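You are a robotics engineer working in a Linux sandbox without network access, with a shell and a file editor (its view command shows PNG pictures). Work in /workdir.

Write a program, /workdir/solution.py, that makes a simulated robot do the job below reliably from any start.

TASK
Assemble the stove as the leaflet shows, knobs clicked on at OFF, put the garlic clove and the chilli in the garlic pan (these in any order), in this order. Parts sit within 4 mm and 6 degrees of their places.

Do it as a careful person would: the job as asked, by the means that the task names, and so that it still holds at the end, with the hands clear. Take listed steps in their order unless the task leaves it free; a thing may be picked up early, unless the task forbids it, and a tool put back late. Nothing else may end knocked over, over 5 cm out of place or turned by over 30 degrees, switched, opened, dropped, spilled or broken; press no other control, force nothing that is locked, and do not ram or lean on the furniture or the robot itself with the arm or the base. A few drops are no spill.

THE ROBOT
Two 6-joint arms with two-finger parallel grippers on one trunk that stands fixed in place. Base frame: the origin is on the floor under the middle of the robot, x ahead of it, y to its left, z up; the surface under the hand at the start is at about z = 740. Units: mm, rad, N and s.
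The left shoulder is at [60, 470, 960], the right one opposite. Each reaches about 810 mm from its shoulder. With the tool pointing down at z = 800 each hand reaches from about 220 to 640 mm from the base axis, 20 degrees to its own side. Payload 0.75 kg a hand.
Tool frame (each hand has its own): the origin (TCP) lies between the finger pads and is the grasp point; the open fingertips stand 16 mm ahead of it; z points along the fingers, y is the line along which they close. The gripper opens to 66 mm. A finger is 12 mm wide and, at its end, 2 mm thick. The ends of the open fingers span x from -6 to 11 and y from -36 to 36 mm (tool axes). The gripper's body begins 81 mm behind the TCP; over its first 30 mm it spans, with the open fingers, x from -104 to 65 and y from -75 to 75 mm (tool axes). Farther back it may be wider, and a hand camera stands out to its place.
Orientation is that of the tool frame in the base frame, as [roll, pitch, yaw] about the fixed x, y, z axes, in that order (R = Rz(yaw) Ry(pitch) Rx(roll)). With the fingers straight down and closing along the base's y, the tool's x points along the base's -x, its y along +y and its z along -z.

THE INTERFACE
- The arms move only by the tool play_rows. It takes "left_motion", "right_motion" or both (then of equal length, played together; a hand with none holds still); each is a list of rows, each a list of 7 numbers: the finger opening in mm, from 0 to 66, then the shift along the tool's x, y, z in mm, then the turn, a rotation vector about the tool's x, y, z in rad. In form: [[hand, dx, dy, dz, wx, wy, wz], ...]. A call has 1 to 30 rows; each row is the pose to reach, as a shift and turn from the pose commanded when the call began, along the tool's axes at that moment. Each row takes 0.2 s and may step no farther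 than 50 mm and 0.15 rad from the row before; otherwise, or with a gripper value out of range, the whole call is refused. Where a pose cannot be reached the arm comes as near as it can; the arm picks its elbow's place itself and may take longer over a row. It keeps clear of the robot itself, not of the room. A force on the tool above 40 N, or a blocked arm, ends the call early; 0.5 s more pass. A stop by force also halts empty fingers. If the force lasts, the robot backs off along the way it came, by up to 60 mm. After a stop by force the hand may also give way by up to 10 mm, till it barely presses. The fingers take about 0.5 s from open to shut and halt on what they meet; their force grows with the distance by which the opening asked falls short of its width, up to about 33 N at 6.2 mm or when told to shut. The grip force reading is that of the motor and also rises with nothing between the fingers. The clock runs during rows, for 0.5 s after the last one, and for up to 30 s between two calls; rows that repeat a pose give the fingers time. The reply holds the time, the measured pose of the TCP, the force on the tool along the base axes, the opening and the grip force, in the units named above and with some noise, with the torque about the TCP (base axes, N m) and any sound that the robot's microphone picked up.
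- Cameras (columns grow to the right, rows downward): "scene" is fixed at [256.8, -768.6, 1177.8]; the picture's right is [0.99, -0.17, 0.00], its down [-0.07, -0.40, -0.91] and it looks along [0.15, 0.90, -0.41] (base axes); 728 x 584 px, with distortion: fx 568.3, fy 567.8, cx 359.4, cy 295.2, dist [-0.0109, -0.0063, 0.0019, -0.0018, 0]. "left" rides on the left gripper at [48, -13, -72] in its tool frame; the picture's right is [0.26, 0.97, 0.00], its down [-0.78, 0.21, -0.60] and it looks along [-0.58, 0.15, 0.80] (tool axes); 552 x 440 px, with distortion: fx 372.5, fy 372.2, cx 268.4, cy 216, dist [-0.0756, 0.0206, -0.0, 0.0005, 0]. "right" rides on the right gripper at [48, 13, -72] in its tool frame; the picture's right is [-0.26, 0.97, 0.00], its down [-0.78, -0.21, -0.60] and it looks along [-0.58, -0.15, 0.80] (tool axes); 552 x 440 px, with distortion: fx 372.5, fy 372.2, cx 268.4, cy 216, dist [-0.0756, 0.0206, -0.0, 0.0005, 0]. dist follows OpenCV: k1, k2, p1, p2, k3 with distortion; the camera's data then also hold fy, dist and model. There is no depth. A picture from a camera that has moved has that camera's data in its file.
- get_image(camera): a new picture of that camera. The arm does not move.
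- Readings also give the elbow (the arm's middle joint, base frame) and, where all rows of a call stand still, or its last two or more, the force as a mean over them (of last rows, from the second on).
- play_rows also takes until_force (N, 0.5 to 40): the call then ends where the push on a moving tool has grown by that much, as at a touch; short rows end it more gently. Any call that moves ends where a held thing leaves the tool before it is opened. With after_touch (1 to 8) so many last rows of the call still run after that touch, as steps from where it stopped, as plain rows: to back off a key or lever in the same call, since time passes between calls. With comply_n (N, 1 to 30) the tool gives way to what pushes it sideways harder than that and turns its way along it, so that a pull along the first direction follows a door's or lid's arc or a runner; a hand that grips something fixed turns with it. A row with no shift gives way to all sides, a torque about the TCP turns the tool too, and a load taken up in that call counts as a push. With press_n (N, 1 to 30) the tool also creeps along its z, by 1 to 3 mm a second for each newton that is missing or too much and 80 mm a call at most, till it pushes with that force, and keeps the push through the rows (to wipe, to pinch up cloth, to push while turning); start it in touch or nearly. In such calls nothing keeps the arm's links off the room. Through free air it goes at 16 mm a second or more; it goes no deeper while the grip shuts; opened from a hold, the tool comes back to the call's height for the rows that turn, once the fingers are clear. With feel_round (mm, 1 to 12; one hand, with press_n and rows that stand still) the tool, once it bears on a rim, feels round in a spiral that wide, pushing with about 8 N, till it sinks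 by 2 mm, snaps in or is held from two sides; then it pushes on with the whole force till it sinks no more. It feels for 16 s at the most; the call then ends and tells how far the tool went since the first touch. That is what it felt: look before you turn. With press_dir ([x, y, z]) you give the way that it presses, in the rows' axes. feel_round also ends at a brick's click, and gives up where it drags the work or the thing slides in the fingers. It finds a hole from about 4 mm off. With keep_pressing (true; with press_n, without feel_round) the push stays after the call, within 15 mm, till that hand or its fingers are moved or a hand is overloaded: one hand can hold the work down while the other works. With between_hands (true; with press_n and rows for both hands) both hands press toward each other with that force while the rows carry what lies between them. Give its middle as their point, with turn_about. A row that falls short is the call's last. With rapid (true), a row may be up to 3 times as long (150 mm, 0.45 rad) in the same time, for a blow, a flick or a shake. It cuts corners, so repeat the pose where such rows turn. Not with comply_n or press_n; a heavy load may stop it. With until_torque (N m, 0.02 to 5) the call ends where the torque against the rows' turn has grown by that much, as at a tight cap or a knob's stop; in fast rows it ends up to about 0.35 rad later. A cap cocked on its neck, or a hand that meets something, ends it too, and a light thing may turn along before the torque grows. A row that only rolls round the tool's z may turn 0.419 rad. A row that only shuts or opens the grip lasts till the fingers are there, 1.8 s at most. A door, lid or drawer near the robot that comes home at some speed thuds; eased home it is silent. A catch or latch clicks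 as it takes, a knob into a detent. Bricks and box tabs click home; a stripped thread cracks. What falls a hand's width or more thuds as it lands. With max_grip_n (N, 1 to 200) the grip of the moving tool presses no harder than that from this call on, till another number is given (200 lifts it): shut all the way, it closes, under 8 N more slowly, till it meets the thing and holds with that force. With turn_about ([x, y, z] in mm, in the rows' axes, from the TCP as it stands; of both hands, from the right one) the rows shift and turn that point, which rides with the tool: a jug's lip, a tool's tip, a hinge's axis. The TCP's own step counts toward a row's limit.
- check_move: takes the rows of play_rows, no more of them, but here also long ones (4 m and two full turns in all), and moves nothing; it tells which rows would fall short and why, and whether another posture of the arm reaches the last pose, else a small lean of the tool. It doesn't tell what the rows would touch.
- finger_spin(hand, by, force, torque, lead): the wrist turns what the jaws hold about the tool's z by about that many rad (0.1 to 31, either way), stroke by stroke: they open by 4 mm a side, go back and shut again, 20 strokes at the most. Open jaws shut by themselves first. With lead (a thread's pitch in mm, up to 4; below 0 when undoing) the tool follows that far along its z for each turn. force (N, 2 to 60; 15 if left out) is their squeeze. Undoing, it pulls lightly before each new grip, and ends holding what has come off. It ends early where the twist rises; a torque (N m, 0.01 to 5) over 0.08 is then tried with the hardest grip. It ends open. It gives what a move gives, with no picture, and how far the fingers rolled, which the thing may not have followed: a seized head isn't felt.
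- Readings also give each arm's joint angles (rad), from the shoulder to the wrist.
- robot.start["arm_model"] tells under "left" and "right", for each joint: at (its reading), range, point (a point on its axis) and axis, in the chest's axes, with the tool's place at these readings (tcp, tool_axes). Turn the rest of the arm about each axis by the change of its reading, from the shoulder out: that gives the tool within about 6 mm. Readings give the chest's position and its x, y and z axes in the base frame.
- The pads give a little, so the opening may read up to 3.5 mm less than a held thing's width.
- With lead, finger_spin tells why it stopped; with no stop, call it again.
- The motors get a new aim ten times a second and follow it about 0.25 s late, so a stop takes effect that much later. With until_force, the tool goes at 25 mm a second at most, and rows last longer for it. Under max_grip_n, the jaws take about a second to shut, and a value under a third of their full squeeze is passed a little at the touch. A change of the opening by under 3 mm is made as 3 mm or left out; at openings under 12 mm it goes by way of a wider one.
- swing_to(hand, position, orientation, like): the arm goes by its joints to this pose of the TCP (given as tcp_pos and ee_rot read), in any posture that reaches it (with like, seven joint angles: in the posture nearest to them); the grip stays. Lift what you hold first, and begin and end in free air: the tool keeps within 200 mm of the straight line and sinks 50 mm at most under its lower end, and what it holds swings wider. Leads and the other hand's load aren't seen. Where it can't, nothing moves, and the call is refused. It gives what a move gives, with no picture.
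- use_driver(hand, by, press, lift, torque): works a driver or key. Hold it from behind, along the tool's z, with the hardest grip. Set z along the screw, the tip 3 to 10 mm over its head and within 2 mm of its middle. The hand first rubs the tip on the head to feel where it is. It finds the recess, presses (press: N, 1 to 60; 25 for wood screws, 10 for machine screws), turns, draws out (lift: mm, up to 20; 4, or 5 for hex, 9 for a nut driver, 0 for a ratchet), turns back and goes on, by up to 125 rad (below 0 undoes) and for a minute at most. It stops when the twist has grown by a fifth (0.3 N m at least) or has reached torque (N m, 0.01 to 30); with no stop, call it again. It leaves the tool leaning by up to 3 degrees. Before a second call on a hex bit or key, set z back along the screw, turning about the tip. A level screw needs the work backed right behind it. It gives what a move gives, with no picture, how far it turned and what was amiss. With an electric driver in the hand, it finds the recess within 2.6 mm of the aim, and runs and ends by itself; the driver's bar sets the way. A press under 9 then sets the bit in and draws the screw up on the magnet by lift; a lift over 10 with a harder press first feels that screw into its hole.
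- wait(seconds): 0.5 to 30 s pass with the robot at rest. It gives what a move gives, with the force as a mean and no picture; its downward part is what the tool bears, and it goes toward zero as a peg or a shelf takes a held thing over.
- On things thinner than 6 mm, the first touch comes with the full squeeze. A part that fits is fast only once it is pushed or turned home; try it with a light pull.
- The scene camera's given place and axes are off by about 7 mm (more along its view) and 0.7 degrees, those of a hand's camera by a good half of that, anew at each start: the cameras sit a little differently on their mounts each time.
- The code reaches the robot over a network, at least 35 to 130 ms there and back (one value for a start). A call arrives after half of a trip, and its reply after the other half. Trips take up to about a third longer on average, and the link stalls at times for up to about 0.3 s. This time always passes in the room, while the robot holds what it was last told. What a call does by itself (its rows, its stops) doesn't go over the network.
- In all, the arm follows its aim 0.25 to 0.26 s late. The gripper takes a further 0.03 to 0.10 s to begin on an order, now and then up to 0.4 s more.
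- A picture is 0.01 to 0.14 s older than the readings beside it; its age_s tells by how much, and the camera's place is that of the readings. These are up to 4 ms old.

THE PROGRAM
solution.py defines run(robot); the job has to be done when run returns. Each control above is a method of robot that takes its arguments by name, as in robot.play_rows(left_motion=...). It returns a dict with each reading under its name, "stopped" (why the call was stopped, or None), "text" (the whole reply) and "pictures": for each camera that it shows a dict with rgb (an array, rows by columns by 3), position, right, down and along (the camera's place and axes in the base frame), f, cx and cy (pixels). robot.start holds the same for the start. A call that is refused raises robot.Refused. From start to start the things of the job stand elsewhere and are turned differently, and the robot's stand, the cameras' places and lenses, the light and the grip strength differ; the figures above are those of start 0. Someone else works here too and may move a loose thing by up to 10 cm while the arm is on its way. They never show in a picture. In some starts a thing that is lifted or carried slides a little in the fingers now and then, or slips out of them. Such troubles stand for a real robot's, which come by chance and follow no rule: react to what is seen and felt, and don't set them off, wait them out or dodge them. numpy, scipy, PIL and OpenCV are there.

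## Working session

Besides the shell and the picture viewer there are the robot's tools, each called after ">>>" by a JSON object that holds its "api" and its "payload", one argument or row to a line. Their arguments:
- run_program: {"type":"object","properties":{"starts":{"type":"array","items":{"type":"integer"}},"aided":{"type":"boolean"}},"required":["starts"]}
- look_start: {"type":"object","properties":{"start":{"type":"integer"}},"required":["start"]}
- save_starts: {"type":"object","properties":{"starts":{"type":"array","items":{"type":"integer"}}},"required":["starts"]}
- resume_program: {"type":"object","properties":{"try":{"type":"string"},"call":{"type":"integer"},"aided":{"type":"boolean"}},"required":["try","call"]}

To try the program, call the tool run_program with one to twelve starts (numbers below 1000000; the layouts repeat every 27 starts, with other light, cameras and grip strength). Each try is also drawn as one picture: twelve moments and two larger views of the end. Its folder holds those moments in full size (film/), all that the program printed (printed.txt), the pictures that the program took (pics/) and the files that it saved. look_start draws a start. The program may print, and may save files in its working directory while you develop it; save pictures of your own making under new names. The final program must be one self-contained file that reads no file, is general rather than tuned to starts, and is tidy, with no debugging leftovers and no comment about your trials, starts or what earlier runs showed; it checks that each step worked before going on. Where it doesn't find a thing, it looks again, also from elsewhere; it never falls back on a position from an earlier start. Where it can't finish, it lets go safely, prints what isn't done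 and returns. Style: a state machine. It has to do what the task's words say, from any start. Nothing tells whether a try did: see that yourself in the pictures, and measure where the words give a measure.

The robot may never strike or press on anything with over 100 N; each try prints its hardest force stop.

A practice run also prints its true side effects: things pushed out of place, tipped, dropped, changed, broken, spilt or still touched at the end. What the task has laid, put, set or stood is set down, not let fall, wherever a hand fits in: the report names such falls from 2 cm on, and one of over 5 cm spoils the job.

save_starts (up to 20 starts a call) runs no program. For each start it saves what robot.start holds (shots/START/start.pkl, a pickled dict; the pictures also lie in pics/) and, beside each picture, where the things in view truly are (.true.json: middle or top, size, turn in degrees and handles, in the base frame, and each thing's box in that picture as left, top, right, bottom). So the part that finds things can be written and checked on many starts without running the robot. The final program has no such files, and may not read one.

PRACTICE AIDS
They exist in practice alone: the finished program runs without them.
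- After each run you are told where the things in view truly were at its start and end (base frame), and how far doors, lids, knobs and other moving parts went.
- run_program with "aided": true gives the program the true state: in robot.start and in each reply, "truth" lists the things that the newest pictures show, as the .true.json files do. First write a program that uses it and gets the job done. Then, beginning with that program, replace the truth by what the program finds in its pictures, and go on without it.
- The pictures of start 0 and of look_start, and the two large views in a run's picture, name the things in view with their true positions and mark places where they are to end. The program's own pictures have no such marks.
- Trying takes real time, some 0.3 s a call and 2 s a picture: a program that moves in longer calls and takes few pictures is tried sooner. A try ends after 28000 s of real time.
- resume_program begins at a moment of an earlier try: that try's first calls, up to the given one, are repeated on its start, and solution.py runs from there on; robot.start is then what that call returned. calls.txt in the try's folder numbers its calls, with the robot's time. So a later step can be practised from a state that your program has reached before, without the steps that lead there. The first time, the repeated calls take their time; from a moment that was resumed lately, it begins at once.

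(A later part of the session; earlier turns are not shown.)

```bash
cd /workdir; wc -l src/*.py; cat src/i_job.py
```

```text
   147 src/a_geometry.py
   316 src/b_vision.py
    66 src/c_stove.py
   205 src/d_arm.py
   314 src/e_parts.py
   123 src/f_scene.py
    64 src/g_setup.py
   243 src/h_plan.py
   502 src/i_job.py
  1980 total


# ---------------------------------------------------------------- the job

class State(enum.Enum):
    (CALIBRATE, SURVEY, PLAN, SEEK, APPROACH, GRASP, CARRY, SET_DOWN, CLICK, RELEASE, CHECK, CENTRE, RECOVER, REVIEW,
     FINISH) = range(15)


class Stopped(Exception):
    """A move in free air was cut short."""


SURVEY_SPOTS = {"right": [(-110, -370), (-110, -520), (30, -530), (30, -380), (170, -380), (170, -530)],
                "left": [(0, 380), (200, 380), (240, -80), (260, 0)]}
TRAY_KINDS = (BOWL, LARGE_HEAD, SMALL_HEAD, LARGE_CAP, SMALL_CAP, KNOB, SPOON, GARLIC, CHILLI)
HUNTING_GROUND = box_points(np.arange(-160, 330, 160), np.arange(-720, 600, 160), [TABLE_Z])
CERTAIN, SURE, LIKELY = 0.76, 0.7, 0.6
HOVER, DROOP = 24.0, 35.0
CLICK_FORCES, CLICK_DEPTHS = (25, 30), (14, 28, 45)
MOST_TRIES, MOST_STOPS = 12, 20


class Job:
    """The state machine: each state is a method that returns the next state."""

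    def __init__(self, robot):
        self.robot = robot
        self.arms = [Arm(robot, "left"), Arm(robot, "right")]
        self.scene = Scene()
        self.steps = leaflet()
        self.arm = self.step = self.move = self.held = self.source = None
        self.surveys = self.stops = self.setbacks = 0

    def run(self):
        state = State.CALIBRATE
        while state:
            try:
                state = getattr(self, state.name.lower())()
            except (Stopped, self.robot.Refused):
                state = State.RECOVER if state not in (State.CALIBRATE, State.FINISH) else None
            except Exception as fault:
                print(f"Fault in {state.name}: {fault!r}")
                state = State.FINISH if state is not State.FINISH else None
        undone = [step.name for step in self.steps if not step.done]
        print("Not done: " + "; ".join(undone) if undone else "All done.")

    # ---- moving and looking

    def park(self):
        arm = self.arm
        if arm:
            home = arm.calibration.foot @ upright(330, -arm.mirror * 430, 950) @ DOWN
            self.travel(arm, home)
            self.arm = None

    def travel(self, arm, goal):
        """Brings the arm to the goal, the other one being out of the way."""
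        if self.arm is not arm:
            self.park()
            self.arm = arm
        arm.synchronise()
        arm.drift = np.eye(4)
        load = self.load() if self.held is not None else None
        if not arm.follow(route(arm, self.scene, goal, load, 22 + 12 * self.setbacks)):
            raise Stopped

    def load(self):
        self.step.thing.pose = self.arm.pose @ self.held
        return self.step.thing

    def look(self, corrected=True):
        """A view from the working arm, whose own pose may be corrected by the stove where that shows."""
        arm = self.arm
        view = arm.view(arm.picture(), arm.joints)
        if self.held is not None:
            self.load()
        near = np.linalg.norm(LETTERING.points - view.pose[:3, 3], axis=1) < 190
        match = self.bare(view).locate(STOVE + LETTERING[near], (0.8, 0.8, 0.6, 0.003, 0.003, 0.003), (6, 4, 2.5, 2))
        if corrected and match.visible.sum() > 25 and match.found > 0.75:
            arm.drift = match.pose @ inverse(view.pose) @ arm.drift
            view.pose = match.pose
        return view

    def bare(self, view):
        """The view without the things that lie on the stove or above it."""
        return view.without(hull for thing in self.scene.things if thing.pose[2, 3] > TRAY_Z + 25
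                            for hull in thing.hulls())

    def relocate(self):
        """Looks whether the stove has been shifted; if so the frame follows it, and True is given."""
        views = [self.look_at((x, y, TOP_Z), 260, swing, self.arms[:1], False)
                 for x, y, swing in ((-80, -160, 0.0), (-80, 170, 0.0), (80, -170, 0.6), (80, 170, 0.6))]
        match = fit([self.bare(view) for view in views if view], STOVE, np.eye(4), (8, 8, 1e-3, 1e-5, 1e-5, 0.03),
                    (30, 18, 10, 5, 2.5))
        if match.found < 0.65 or np.abs(apply(match.pose, OUTLINE.points) - OUTLINE.points).max() < 1.5:
            return False
        back = inverse(match.pose)
        for arm in self.arms:
            arm.calibration.start_from(back @ arm.calibration.origin)
        self.scene.to_base = self.scene.to_base @ match.pose
        for thing in self.scene.things:
            if thing.pose[2, 3] < TRAY_Z + 25 or thing is self.step.thing:
                thing.pose = back @ thing.pose
        return True

    def look_at(self, target, distance, swing=0.0, arms=None, corrected=True, exposed=False):
        """A view of the target from whichever arm can take it, or None."""
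        for arm in arms or sorted(self.arms, key=lambda arm: np.linalg.norm(arm.shoulder - target)):
            pose = viewpoint(arm, self.scene, np.array(target, float), distance, swing, exposed=exposed)
            if pose is not None:
                arm.opening = OPEN
                self.travel(arm, pose)
                return self.look(corrected)
        return None

    def note_things(self, view, kinds, centre, radius):
        """Adds to the scene what the view shows of these kinds, standing on the table or on the stove."""
        for kind in kinds:
            for level in kind.levels:
                for thing in kind.candidates(view, (centre[0], centre[1], level), radius):
                    if thing.merit > LIKELY and abs(self.scene.floor(thing.pose[:3, 3]) - level) < 15:
                        self.scene.add(thing)

    def missing(self):
        """The kinds of which fewer things are known than the job needs."""
        kinds = [step.kind for step in self.steps]
        known = [thing.kind.name for thing in self.scene.things if thing.headed]
        return [kind for kind in dict.fromkeys(kinds) if known.count(kind.name) < kinds.count(kind)]

    def guesses(self, view, centre, radius):
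        """What in the view may be the step's thing, in any of its guises; the best first."""
        things = [thing for guise in self.step.kind.guises for thing in guise.candidates(view, centre, radius)]
        return sorted((thing for thing in things if thing.merit > 0.55 and self.scene.admits(thing)),
                      key=Thing.rank, reverse=True)

    def examine(self, guess):
        """The thing that close looks from three sides show where it was guessed to be, or None."""
        centre, sights, things = np.r_[guess.middle()[:2], guess.bottom()], {}, []
        for swing in (0.0, 1.1, -1.1):
            view = self.look_at(guess.focus(), 190 + guess.kind.radius / 2, swing, exposed=True)
            if view:
                sights[view] = self.guesses(view, centre, 25) + [guess]
                guess = guess if guess.headed else max(sights[view], key=Thing.rank)
        for view, guesses in sights.items():
            for guise in self.step.kind.guises:
                things += [guise.confirm(each.pose, view, list(sights))
                           for each in [each for each in guesses if each.kind is guise][:2]]
        return max((thing for thing in things if thing.merit > CERTAIN and thing.headed and self.scene.admits(thing)),
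                   key=Thing.rank, default=None)

    def verdict(self):
        """Marks the step as done if its thing sits right; otherwise gives the state that comes next for it."""
        step, offset = self.step, (self.step.thing.pose - self.step.places[0].pose)[:3, 3]
        step.done = (step.misfit(step.thing) < min(1 + 0.06 * step.nudges, 1.2)
                     and step.places[0].clicks == step.clicked)
        near = step.kind.rim and np.hypot(*offset[:2]) < 17 and offset[2] < 15 and not step.done
        step.nudges += bool(near)
        return State.CENTRE if near and (step.kind is BOWL or step.nudges % 5) else State.PLAN

    def track(self, view, thing, tilt=0.01):
        """The thing as this view shows it near its known pose, or None."""
        kind, tilt = thing.kind, max(tilt, thing.kind.sway / 3)
        spread = (2.5, 2.5, 1.5, tilt, tilt, min(0.1, 3 / kind.radius) if kind.period else 1e-4)
        sights = [kind.near(view, thing.pose, thing.pose, spread, 40)]
        if (sights[0].merit < 0.85 or not sights[0].headed) and lean(thing.pose) < 0.15:
            sights += kind.candidates(view, thing.pose[:3, 3], 25)
        best = max(sights, key=Thing.rank)
        return best if best.merit > LIKELY and best.headed else None

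    def inspect(self, step):
        """Measures where the step's thing lies, from two sides unless it is plainly right; tells whether it showed."""
        thing, kind, views = step.thing, step.kind, []
        tilt = 0.01 if kind.period else 0.04
        for swing in (0.0, 0.9, -0.9, 1.8):
            view = self.look_at(thing.focus(), 190 + kind.radius / 2, swing, self.arms)
            sight = view and self.track(view, thing, tilt)
            if sight:
                views = [view] + views * bool(np.linalg.norm((sight.pose - thing.pose)[:3, 3]) < 8)
                thing.pose = (kind.refine(views, sight.pose, (2, 2, 2, tilt, tilt, 0.03)) if views[1:] else sight).pose
                if len(views) == 2 or step.misfit(thing) < 0.7:
                    break
        return bool(views)

    # ---- handling

    def sight_load(self):
        """Measures how the thing lies in the fingers, if it shows there."""
        view, kind, tool = self.look(), self.step.thing.kind, self.arm.pose
        pose, spread = tool @ self.held, (2.5, 1, 2, 0.012, 0.05, 0.015)
        if kind.hang:
            spread = (2, 1.5, 2.5, 0.04, 0.06, 0.04)
            droops = np.arange(0, kind.hang - slope_of(self.move.grasp) + 0.5, 0.07)
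            pose = max((kind.near(view, tool, tool @ self.move.drooping(self.held, droop), spread, 10)
                        for droop in droops), key=Thing.rank).pose
        sight = kind.near(view, tool, pose, spread)
        if sight.merit > (LIKELY if kind.hang else SURE):
            self.held = inverse(tool) @ sight.pose

    def holding(self):
        return self.arm.opening == 0 and self.arm.width > max(0.8, self.step.thing.kind.width - 8)

    def resting(self):
        """The held thing's pose in the tool frame once its place bears it; one that hangs is levelled by that."""
        return self.move.drooping(self.held, 0.0) if self.step.kind.hang else self.held

    def over_goal(self, height):
        """The tool's pose that far over its last one; a hanging thing is kept with its heel over the heel's place."""
        move, heel, offset = self.move, self.step.kind.heel, np.array([0.0, 0.0, height])
        if heel:
            heel = move.across * heel[0] + [0, 0, heel[1]]
            droop = max(0.0, min(height / np.linalg.norm(move.pivot - heel), move.droop(self.held)))
            offset[:2] = (move.goal[:3, :3] @ (apply(rocked(heel, move.across, droop), move.pivot) - move.pivot))[:2]
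        return moved(move.goal, offset) @ inverse(self.resting())

    def height(self):
        return (self.arm.pose @ self.resting())[2, 3] - self.move.goal[2, 3]

    def bring(self, height, tolerance=None):
        """Moves the held thing to this height over its goal; gives the height at which it then is."""
        arm, tool = self.arm, self.over_goal(height)
        if not (arm.settle(tool, tolerance, self.held[:3, 3]) if tolerance else arm.move(tool, 5.0, free=False)):
            raise Stopped
        return self.height()

    def push(self, force, **options):
        """Presses straight down with the force; gives the height over the goal that the thing comes to."""
        arm = self.arm
        down = arm.pose[:3, :3].T @ [0, 0, -1]
        arm.play([arm.command] * 10, press_n=force, press_dir=down.tolist(), max_grip_n=200, **options)
        height = self.height()
        arm.synchronise()
        return height

    def let_go(self, opening, overlap=0.0):
        """Opens the fingers and draws them clear; they go on opening while one of them lies under the thing."""
        arm = self.arm
        arm.synchronise()
        arm.grip(opening)
        self.held, start = None, arm.pose
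        for back in np.arange(3, overlap + 1, 3):
            arm.opening = opening + 2 * back
            arm.move(start @ shift(z=-back), free=False)
        if not arm.move(start @ shift(z=-BACK), 9.0):
            raise Stopped

    def try_again(self):
        """Carries the held thing to its goal anew or, if that keeps failing, back to where it was taken."""
        self.setbacks += 1
        if self.setbacks == 3:
            self.move.place, self.move.goal = Place(self.source, tolerance=np.inf), self.source
            self.step.reviewed = False
        return State.CARRY if self.setbacks < 6 else State.FINISH

    # ---- the states

    def calibrate(self):
        """Finds the stove and fits both arms' errors to pictures of it."""
        left, right = self.arms
        shots = {arm: [(self.robot.start["pictures"][arm.side], arm.joints)] for arm in self.arms}
        for arm in self.arms:
            arm.synchronise()
        right.move(shift(330, -330, 1000) @ DOWN)
        for count, (x, y) in enumerate(itertools.product((400, 300, 520), (150, 330))):
            left.move(aimed(left, np.array([x, y, TOP_Z]), 320, 0.4, -0.2))
            shots[left].append((left.picture(), left.joints))
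            stove = find_stove([left.view(*shot) for shot in shots[left]]) if count else None
            if stove is not None:
                break
        else:
            return State.FINISH
        origin, self.scene.to_base = inverse(stove), stove
        for arm in self.arms:
            arm.calibration.start_from(origin)
            for (x, y), distance, swing, pitch in CALIBRATION_VIEWS[arm.side]:
                pose = viewpoint(arm, self.scene, np.array([x, y, TOP_Z]), distance, swing, pitch)
                if pose is not None:
                    self.travel(arm, pose)
                    shots[arm].append((arm.picture(), arm.joints))
            if calibrate(arm, shots[arm]) < 4:
                return State.FINISH
            origin = arm.calibration.foot
        return State.SURVEY

    def survey(self):
        """Looks over the table round the stove for the things that are missing, each time from other places."""
        swing, scale = (0.0, 0.5, -0.5, 0.9)[self.surveys % 4], 1 + 0.12 * (self.surveys % 3)
        self.surveys += 1
        wanted = self.missing()
        for arm in self.arms[::-1]:
            kinds = [kind for kind in wanted if (kind in TRAY_KINDS) == (arm.side == "right") or self.surveys > 2]
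            for x, y in SURVEY_SPOTS[arm.side] if kinds else ():
                view = self.look_at((x * scale, y * scale, TRAY_Z), 280 * scale, swing, [arm])
                if view:
                    self.note_things(view, kinds, (x * scale, y * scale), 190)
        return State.SURVEY if self.missing() and self.surveys < 3 else State.PLAN

    def plan(self):
        """Chooses the thing, the arm and the grasp for the first step that isn't done."""
        step = self.step = next((step for step in self.steps if not step.done), None)
        if step is None or not step.reviewed:
            return State.REVIEW
        step.tries += 1
        if step.tries > MOST_TRIES:
            return State.FINISH
        wanted = sum(other.kind is step.kind and not other.done for other in self.steps)
        free = [thing for thing in self.scene.things if thing.kind is step.kind and thing.step is None]
        choice = [step.thing] if step.thing else sorted(free, key=Thing.rank)[-wanted:]
        if not choice:
            return State.SURVEY
        moves = {thing: plan(self.arms, self.scene, step, thing) for thing in choice if thing.headed}
        step.thing = min(choice, key=lambda thing: moves[thing].cost if moves.get(thing) else np.inf)
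        step.thing.step, self.move = step, moves.get(step.thing)
        return State.APPROACH if self.move else State.SEEK

    def seek(self):
        """Looks for the step's thing, whichever way it lies: round its last place first, then farther and farther."""
        step, lost = self.step, self.step.thing
        self.scene.things.remove(lost)
        last, refuted = lost.middle(), []
        grid = sorted(HUNTING_GROUND, key=lambda spot: np.linalg.norm((spot - last)[:2]))
        for count, spot in enumerate([last] * 3 + grid[:14] + [last] * 2):
            view = self.look_at((spot[0], spot[1], self.scene.floor(spot)), 260 + step.kind.radius / 2,
                                (0, 1.1, -1.1, 0.5, -0.5)[(count + step.tries - 1) % 5])
            levels = {*step.kind.levels, step.places[0].pose[2, 3]} if view else ()
            guesses = [guess for level in levels for guess in self.guesses(view, (spot[0], spot[1], level), 130)]
            for guess in sorted(guesses, key=Thing.rank, reverse=True)[:3]:
                if all(np.linalg.norm(guess.focus() - other.focus()) > 25 for other in refuted):
                    refuted.append(guess)
                    thing = self.examine(guess)
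                    if thing:
                        step.thing, thing.step = thing, step
                        self.scene.things.append(thing)
                        step.confirmed = np.linalg.norm(thing.middle() - last) < 4
                        return self.verdict()
        return State.FINISH

    def approach(self):
        """Brings the open fingers before the thing and looks whether it is still there."""
        step, arm, thing = self.step, self.move.arm, self.step.thing
        step.picks.append((arm, thing.pose @ self.move.pick))
        arm.opening = thing.kind.opening(self.move.twist)
        self.travel(arm, thing.pose @ self.move.pick @ shift(z=-BACK))
        sight = self.track(self.look(), thing) or step.confirmed and thing
        step.confirmed = False
        if not sight:
            return State.SEEK
        change = apply(sight.pose, thing.kind.corners) - apply(thing.pose, thing.kind.corners)
        thing.pose = sight.pose
        return State.GRASP if np.linalg.norm(change, axis=1).max() < 14 else State.PLAN

    def grasp(self):
        arm, thing, place = self.arm, self.step.thing, self.move.place
        tool, gape = thing.pose @ self.move.pick, arm.opening
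        if not (arm.settle(tool @ shift(z=-24), 1.5) and arm.move(tool, 6.0, free=False)):
            raise Stopped
        if np.linalg.norm(arm.pose[:3, 3] - tool[:3, 3]) > 1.2:
            arm.move(tool, 6.0, free=False)
        before = arm.pose
        arm.grip(0, thing.kind.force)
        thing.pose = thing.pose @ turn(z=self.move.twist)
        if not self.holding() or arm.width > thing.kind.width + 6:
            self.let_go(gape)
            return State.PLAN
        self.held = inverse(before if thing.kind.hang else arm.pose) @ thing.pose
        self.held[1, 3] = inverse(self.move.grasp)[1, 3]
        self.source, self.setbacks, arm.heard = thing.pose, 0, ""
        if abs(thing.pose[2, 3] - TRAY_Z) < 3 and lean(thing.pose) < 0.05:
            self.scene.vacated.append(thing.pose[:3, 3])
        on_spindle = place.clicks and np.linalg.norm(thing.pose[:3, 3] - place.pose[:3, 3]) < 6
        return State.CLICK if on_spindle else State.CARRY

    def carry(self):
        arm = self.arm
        if not arm.move(moved(arm.pose, (0, 0, 20)), 5.0):
            raise Stopped
        if self.step.kind.hang:
            self.held = self.move.drooping(self.held, self.step.kind.hang - slope_of(self.move.grasp))
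        self.travel(arm, self.over_goal(self.move.place.entry + HOVER + DROOP * bool(self.step.kind.hang)))
        self.sight_load()
        return State.SET_DOWN if self.holding() else State.RECOVER

    def set_down(self):
        """Lines the thing up over its place and lowers it till it is borne."""
        place = self.move.place
        for height in np.arange(self.height() - 18, place.entry + 15, -18):
            self.bring(height, 2.5)
        self.bring(place.entry + 7, 1.5)
        if place.exact:
            self.sight_load()
        self.bring(place.entry + 4, 0.7 if place.exact else 1.5)
        if place.gap is not None:
            self.bring(place.gap + 3)
            self.bring(place.gap)
            return State.RELEASE
        for aim in np.r_[np.arange(place.entry - 2, 2, -4), 0, -3, -6, -9]:
            height = self.bring(aim)
            if height - aim > (3.5 if aim > 0 else 2.2):
                break
        if place.entry and height > 3.5 and self.push(10, feel_round=4) > 3.5:
            return self.try_again()
        return State.CLICK if place.clicks else State.RELEASE

    def click(self):
        """Turns the knob to OFF if need be, and presses it harder and harder till it is heard to snap on."""
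        arm = self.arm
        if abs(wrap(heading(self.load().pose) - heading(self.move.goal))) > 0.05:
            self.bring(self.height())
        for force in CLICK_FORCES:
            if "snap" not in arm.heard:
                self.push(force)
        for depth in CLICK_DEPTHS:
            if "snap" not in arm.heard and arm.in_step:
                arm.move(moved(arm.pose, (0, 0, -depth)), 1.6, free=False)
                arm.play([arm.joints - arm.sag(arm.joints)])
        self.step.clicked |= "snap" in arm.heard
        return State.RELEASE

    def release(self):
        thing, pose = self.step.thing, self.arm.pose @ self.resting()
        thing.pose = pose if thing.kind.waist else self.move.place.seated(pose)
        self.let_go(thing.kind.gape, self.move.place.overlap)
        self.setbacks = 0
        if thing.kind.waist:
            return State.SEEK
        return State.CHECK if self.move.place in self.step.places else State.PLAN

    def check(self):
        """Looks whether the thing sits in its place."""
        if not self.inspect(self.step):
            return State.SEEK
        return State.CHECK if self.step.misfit(self.step.thing) >= 1 and self.relocate() else self.verdict()

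    def centre(self):
        """Presses a drip bowl home with the fingertips, or pushes the pan home with the pad of an open finger."""
        step, arm = self.step, self.arms[0]
        step.tries += 1
        planner, opening = (pan_push, PUSH_GAPE) if step.kind is PAN else (bowl_press, 0.0)
        push = planner(arm, self.scene, step.thing, step.places[0].pose)
        if push is None or step.tries > MOST_TRIES:
            return State.PLAN
        (start, end, way), arm.opening = push, opening
        self.travel(arm, start @ shift(z=-BACK))
        if not arm.settle(start @ shift(z=-18), 1.0):
            raise Stopped
        arm.move(start, 5.0, free=False)
        extra = 0.0
        for _ in range(4):
            arm.move(moved(end, extra * way), 2.0, free=False)
            lack = (apply(end, TIPS_Z * UP) - apply(arm.pose, TIPS_Z * UP)) @ way
            extra = min(extra + lack, 6.0)
            if lack < 0.5:
                break
        arm.synchronise()
        arm.move(moved(arm.pose, -4 * way), free=False)
        arm.move(arm.pose @ shift(z=-BACK), 9.0)
        step.thing.pose = step.places[0].pose.copy()
        return State.CHECK

    def recover(self):
        """After a stop: a thing still held is carried anew, a lost one is sought."""
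        self.stops += 1
        if self.stops > MOST_STOPS:
            return State.FINISH
        if self.held is not None and self.holding():
            return self.try_again()
        lost = self.held is not None and self.load()
        self.setbacks = 0 if lost else min(self.setbacks + 1, 3)
        self.let_go(lost.kind.gape if lost else self.arm.opening)
        if not lost:
            self.relocate()
        return State.SEEK if lost else State.PLAN

    def review(self):
        """Looks again at the open parts that the coming step covers, or at all of them if it has failed or none comes.

        A part that has shifted is done anew.
        """
        coming, done = self.step, [step for step in self.steps if step.done]
        for count, step in enumerate(done):
            due = not coming or coming.tries or coming.covers(step)
            if due and not any(later.covers(step) for later in done[count:]):
                self.step, step.thing.pose = step, step.places[0].seated(step.thing.pose)
                if not self.inspect(step) or step.misfit(step.thing) > 1.25:
                    step.done, step.tries = False, step.tries + 1
                    return State.CHECK if step.tries <= MOST_TRIES else State.FINISH
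        if coming:
            coming.reviewed = True
        return State.PLAN if coming else State.FINISH

    def finish(self):
        """Lowers a thing still held till it touches, lets go and takes the hand away."""
        if self.held is not None:
            drop = TABLE_Z - self.load().pose[2, 3]
            self.arm.move(moved(self.arm.pose, (0, 0, drop)), 5.0, free=False, until_force=8)
            self.let_go(self.step.thing.kind.gape)
        self.park()
        return None


def run(robot):
    Job(robot).run()
```

```bash
cd /workdir; tail -n 60 runs/035_start159/out.txt | cut -c1-200
```

```text
     #506 bring -3: (0.5 0.3 0.1|-0.1 0.0 -0) [-2.7, 2.2, 10.2]
   #510 track d[0. 0. 0.] 1.00 (1.8 0.6 811.1|0.1 -0.0 1) was (-1.3 -0.3 -0.1|0.0 0.0 -1) T(1 0 816|0 -89)
   CHECK done 0.67
#510 PLAN -> State.REVIEW pan on the small burner
   #512 track d[-0.1  0.1 -0.1] 0.84 (36.2 -131.4 809.2|-0.0 0.0 -0) was (0.4 0.5 0.8|0.0 0.0 0) T(35 -131 827|0 180)
#511 REVIEW PLAN (36.2 -131.4 809.2|-0.0 0.0 -0)
#512 t=970 PLAN pan on the small burner try 1 left cost 1.8 tilt 29 from (298.5 -2.4 739.6|0.1 0.0 -90) to (35.0 -130.0 844.0|0.0 0.0 -125) 
   #514 track d[0. 0. 0.] 0.93 (298.9 -1.6 740.0|0.0 -0.0 -90) was (-0.4 -0.8 -0.3|0.1 0.0 0) T(299 -3 744| -90)
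   #522 grasp CARRY w 3.9 32.8 (2.4 -0.5 -4.0|0.2 0.5 0)
   #525 load d[0. 0. 0.] 1.00  slid (-3.4 7.9 -9.0|4.8 -2.2 4) at (42.8 -129.5 924.3|-4.5 -3.0 -121) T(38 -127 923| -121) w 3.0
     #528 bring 68: (-0.2 -1.7 68.7|-0.1 0.0 -0) [0.3, 1.1, -4.4]
     #529 bring 50: (-1.2 -0.3 49.5|-0.1 -0.3 -0) [0.6, -0.1, -1.6]
     #530 bring 37: (0.1 -0.8 36.8|-0.1 -0.3 0) [1.3, -0.1, -1.6]
   #531 load d[0. 0. 0.] 0.92  slid (-0.8 7.1 -2.6|0.2 -2.9 4) at (34.0 -131.2 881.7|0.9 -0.0 -125) T(32 -126 874| -125) w 3.2
     #535 bring 34: (-0.1 -0.4 33.9|-0.1 0.0 -0) [0.2, 0.4, -4.7]
     #536 bring 4: (2.0 -2.1 11.0|-0.5 1.0 0) [0.8, 1.0, 3.1]
     #537 bring 0: (2.1 -2.4 7.1|-0.3 0.7 0) [-2.3, 4.1, 5.0]
   #541 track d[ 0.1 -0.   0. ] 0.99 (34.7 -130.2 844.2|-0.1 -0.0 -125) was (2.5 -2.2 -0.2|0.0 0.0 -0) T(34 -130 848| -125)
   CHECK done 0.15
#541 PLAN -> State.REVIEW garlic clove in the pan
#542 REVIEW PLAN None
#541 t=1017 PLAN garlic clove in the pan try 1 right cost 2.9 tilt 17 from (104.5 -493.1 744.1|-0.0 0.0 -21) to (-120.0 -185.0 810.0|0.0 0.0 15) 
   #545 track d[0. 0. 0.] 1.00 (104.1 -493.4 744.3|-0.0 0.0 -23) was (0.4 0.3 -0.2|-0.0 0.0 1) T(103 -494 753|0 -19)
   #551 grasp CARRY w 18.2 3.5 (-0.8 0.0 0.1|-0.1 -0.1 0)
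   #555 load d[ 0.1  0.3 -0.1] 0.81  slid (-2.2 0.2 0.6|0.2 -0.1 0) at (-121.0 -187.2 831.9|0.5 0.9 15) T(-121 -187 841|1 19) w 17.7
     #557 bring 7: (-0.7 0.5 8.2|-0.0 -0.3 0) [-2.6, -6.9, 0.9]
     #559 bring 4: (-0.6 0.5 4.4|0.1 0.1 0) [1.3, 12.5, -2.8]
     #560 bring 4: (-0.5 0.5 4.4|0.1 0.1 0) [1.9, 11.8, -1.1]
     #561 bring 1: (0.2 -0.6 -0.2|-0.2 -0.0 -0) [1.5, 6.9, 0.8]
#563 t=1063 PLAN garlic clove in the pan try 2 left cost 1.5 tilt 9 from (-119.8 -185.6 810.0|0.0 0.0 15) to (20.9 -115.9 847.0|0.0 0.0 45) 
   #568 track d[ 0.5  0.6 -0.4] 0.88 (-117.8 -184.0 810.0|0.0 0.0 17) was (-2.0 -1.6 0.0|0.0 0.0 -2) T(-118 -184 819|0 19)
   #572 grasp CARRY w 18.2 5.1 (1.0 -0.0 -1.4|-0.2 0.3 -0)
  #574 play_rows STOP ['stopped in row 9 (left hand): the held thing left the tool; the commanded pose is now the measured one']
  #574 blocked [-128.   -60.1   44. ] [-0.5  1.3  0.2]
#574 travel EXC Stopped()
#575 RECOVER SEEK (-105.4 -178.9 914.9|0.4 0.3 20)
  #581 EXAMINE g0 0.71 mid(-47 -245 856) lean 0 -> None T(-129 -171 818|100 10)
  #588 EXAMINE g0 0.70 mid(-123 -162 753) lean 0 -> None T(-129 -171 818|100 10)
  #597 EXAMINE g0 0.85 mid(13 -273 753) lean 0 -> None T(-129 -171 818|100 10)
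  #611 EXAMINE g0 0.65 mid(-130 -172 819) lean 0 -> None T(-129 -171 818|100 10)
  #618 EXAMINE g0 0.63 mid(-32 -123 819) lean 0 -> None T(-129 -171 818|100 10)
  #625 EXAMINE g0 0.61 mid(-58 31 819) lean 0 -> None T(-129 -171 818|100 10)
  #633 EXAMINE g1 0.71 mid(-66 -277 753) lean 0 -> None T(-129 -171 818|100 10)
  #641 EXAMINE g1 0.58 mid(81 -7 856) lean 0 -> None T(-129 -171 818|100 10)
  #656 EXAMINE g1 0.59 mid(-29 109 856) lean 0 -> None T(-129 -171 818|100 10)
  #663 EXAMINE g0 0.57 mid(-130 -33 753) lean 0 -> None T(-129 -171 818|100 10)
  #669 EXAMINE g1 0.56 mid(-56 -31 819) lean 0 -> None T(-129 -171 818|100 10)
  #678 EXAMINE g0 0.61 mid(41 -118 753) lean 0 -> None T(-129 -171 818|100 10)
  #685 EXAMINE g0 0.58 mid(30 -199 819) lean 0 -> None T(-129 -171 818|100 10)
  #692 EXAMINE g1 0.55 mid(104 -211 753) lean 0 -> None T(-129 -171 818|100 10)
  #700 EXAMINE g1 0.70 mid(14 72 856) lean 0 -> None T(-129 -171 818|100 10)
  #707 EXAMINE g0 0.69 mid(-20 96 819) lean 0 -> None T(-129 -171 818|100 10)
  #715 EXAMINE g0 0.62 mid(76 48 856) lean 0 -> None T(-129 -171 818|100 10)
  #722 EXAMINE g0 0.56 mid(163 47 753) lean 0 -> None T(-129 -171 818|100 10)
  #735 EXAMINE g0 0.84 mid(101 15 856) lean 0 -> None T(-129 -171 818|100 10)
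  #749 EXAMINE g1 0.63 mid(94 -559 753) lean 0 -> None T(-129 -171 818|100 10)
  #759 EXAMINE g0 0.77 mid(4 -128 753) lean 0 -> None T(-129 -171 818|100 10)
#578 SEEK FINISH (-105.4 -178.9 914.9|0.4 0.3 20)
JUDGE BAD garlic clove [-164.  -41.  -38.] yaw 0 tilt 100; chilli [ 153. -362. -104.] yaw 0 tilt 0 worst 2.5 stove [0. 0.] t=1670
cpu 287
```

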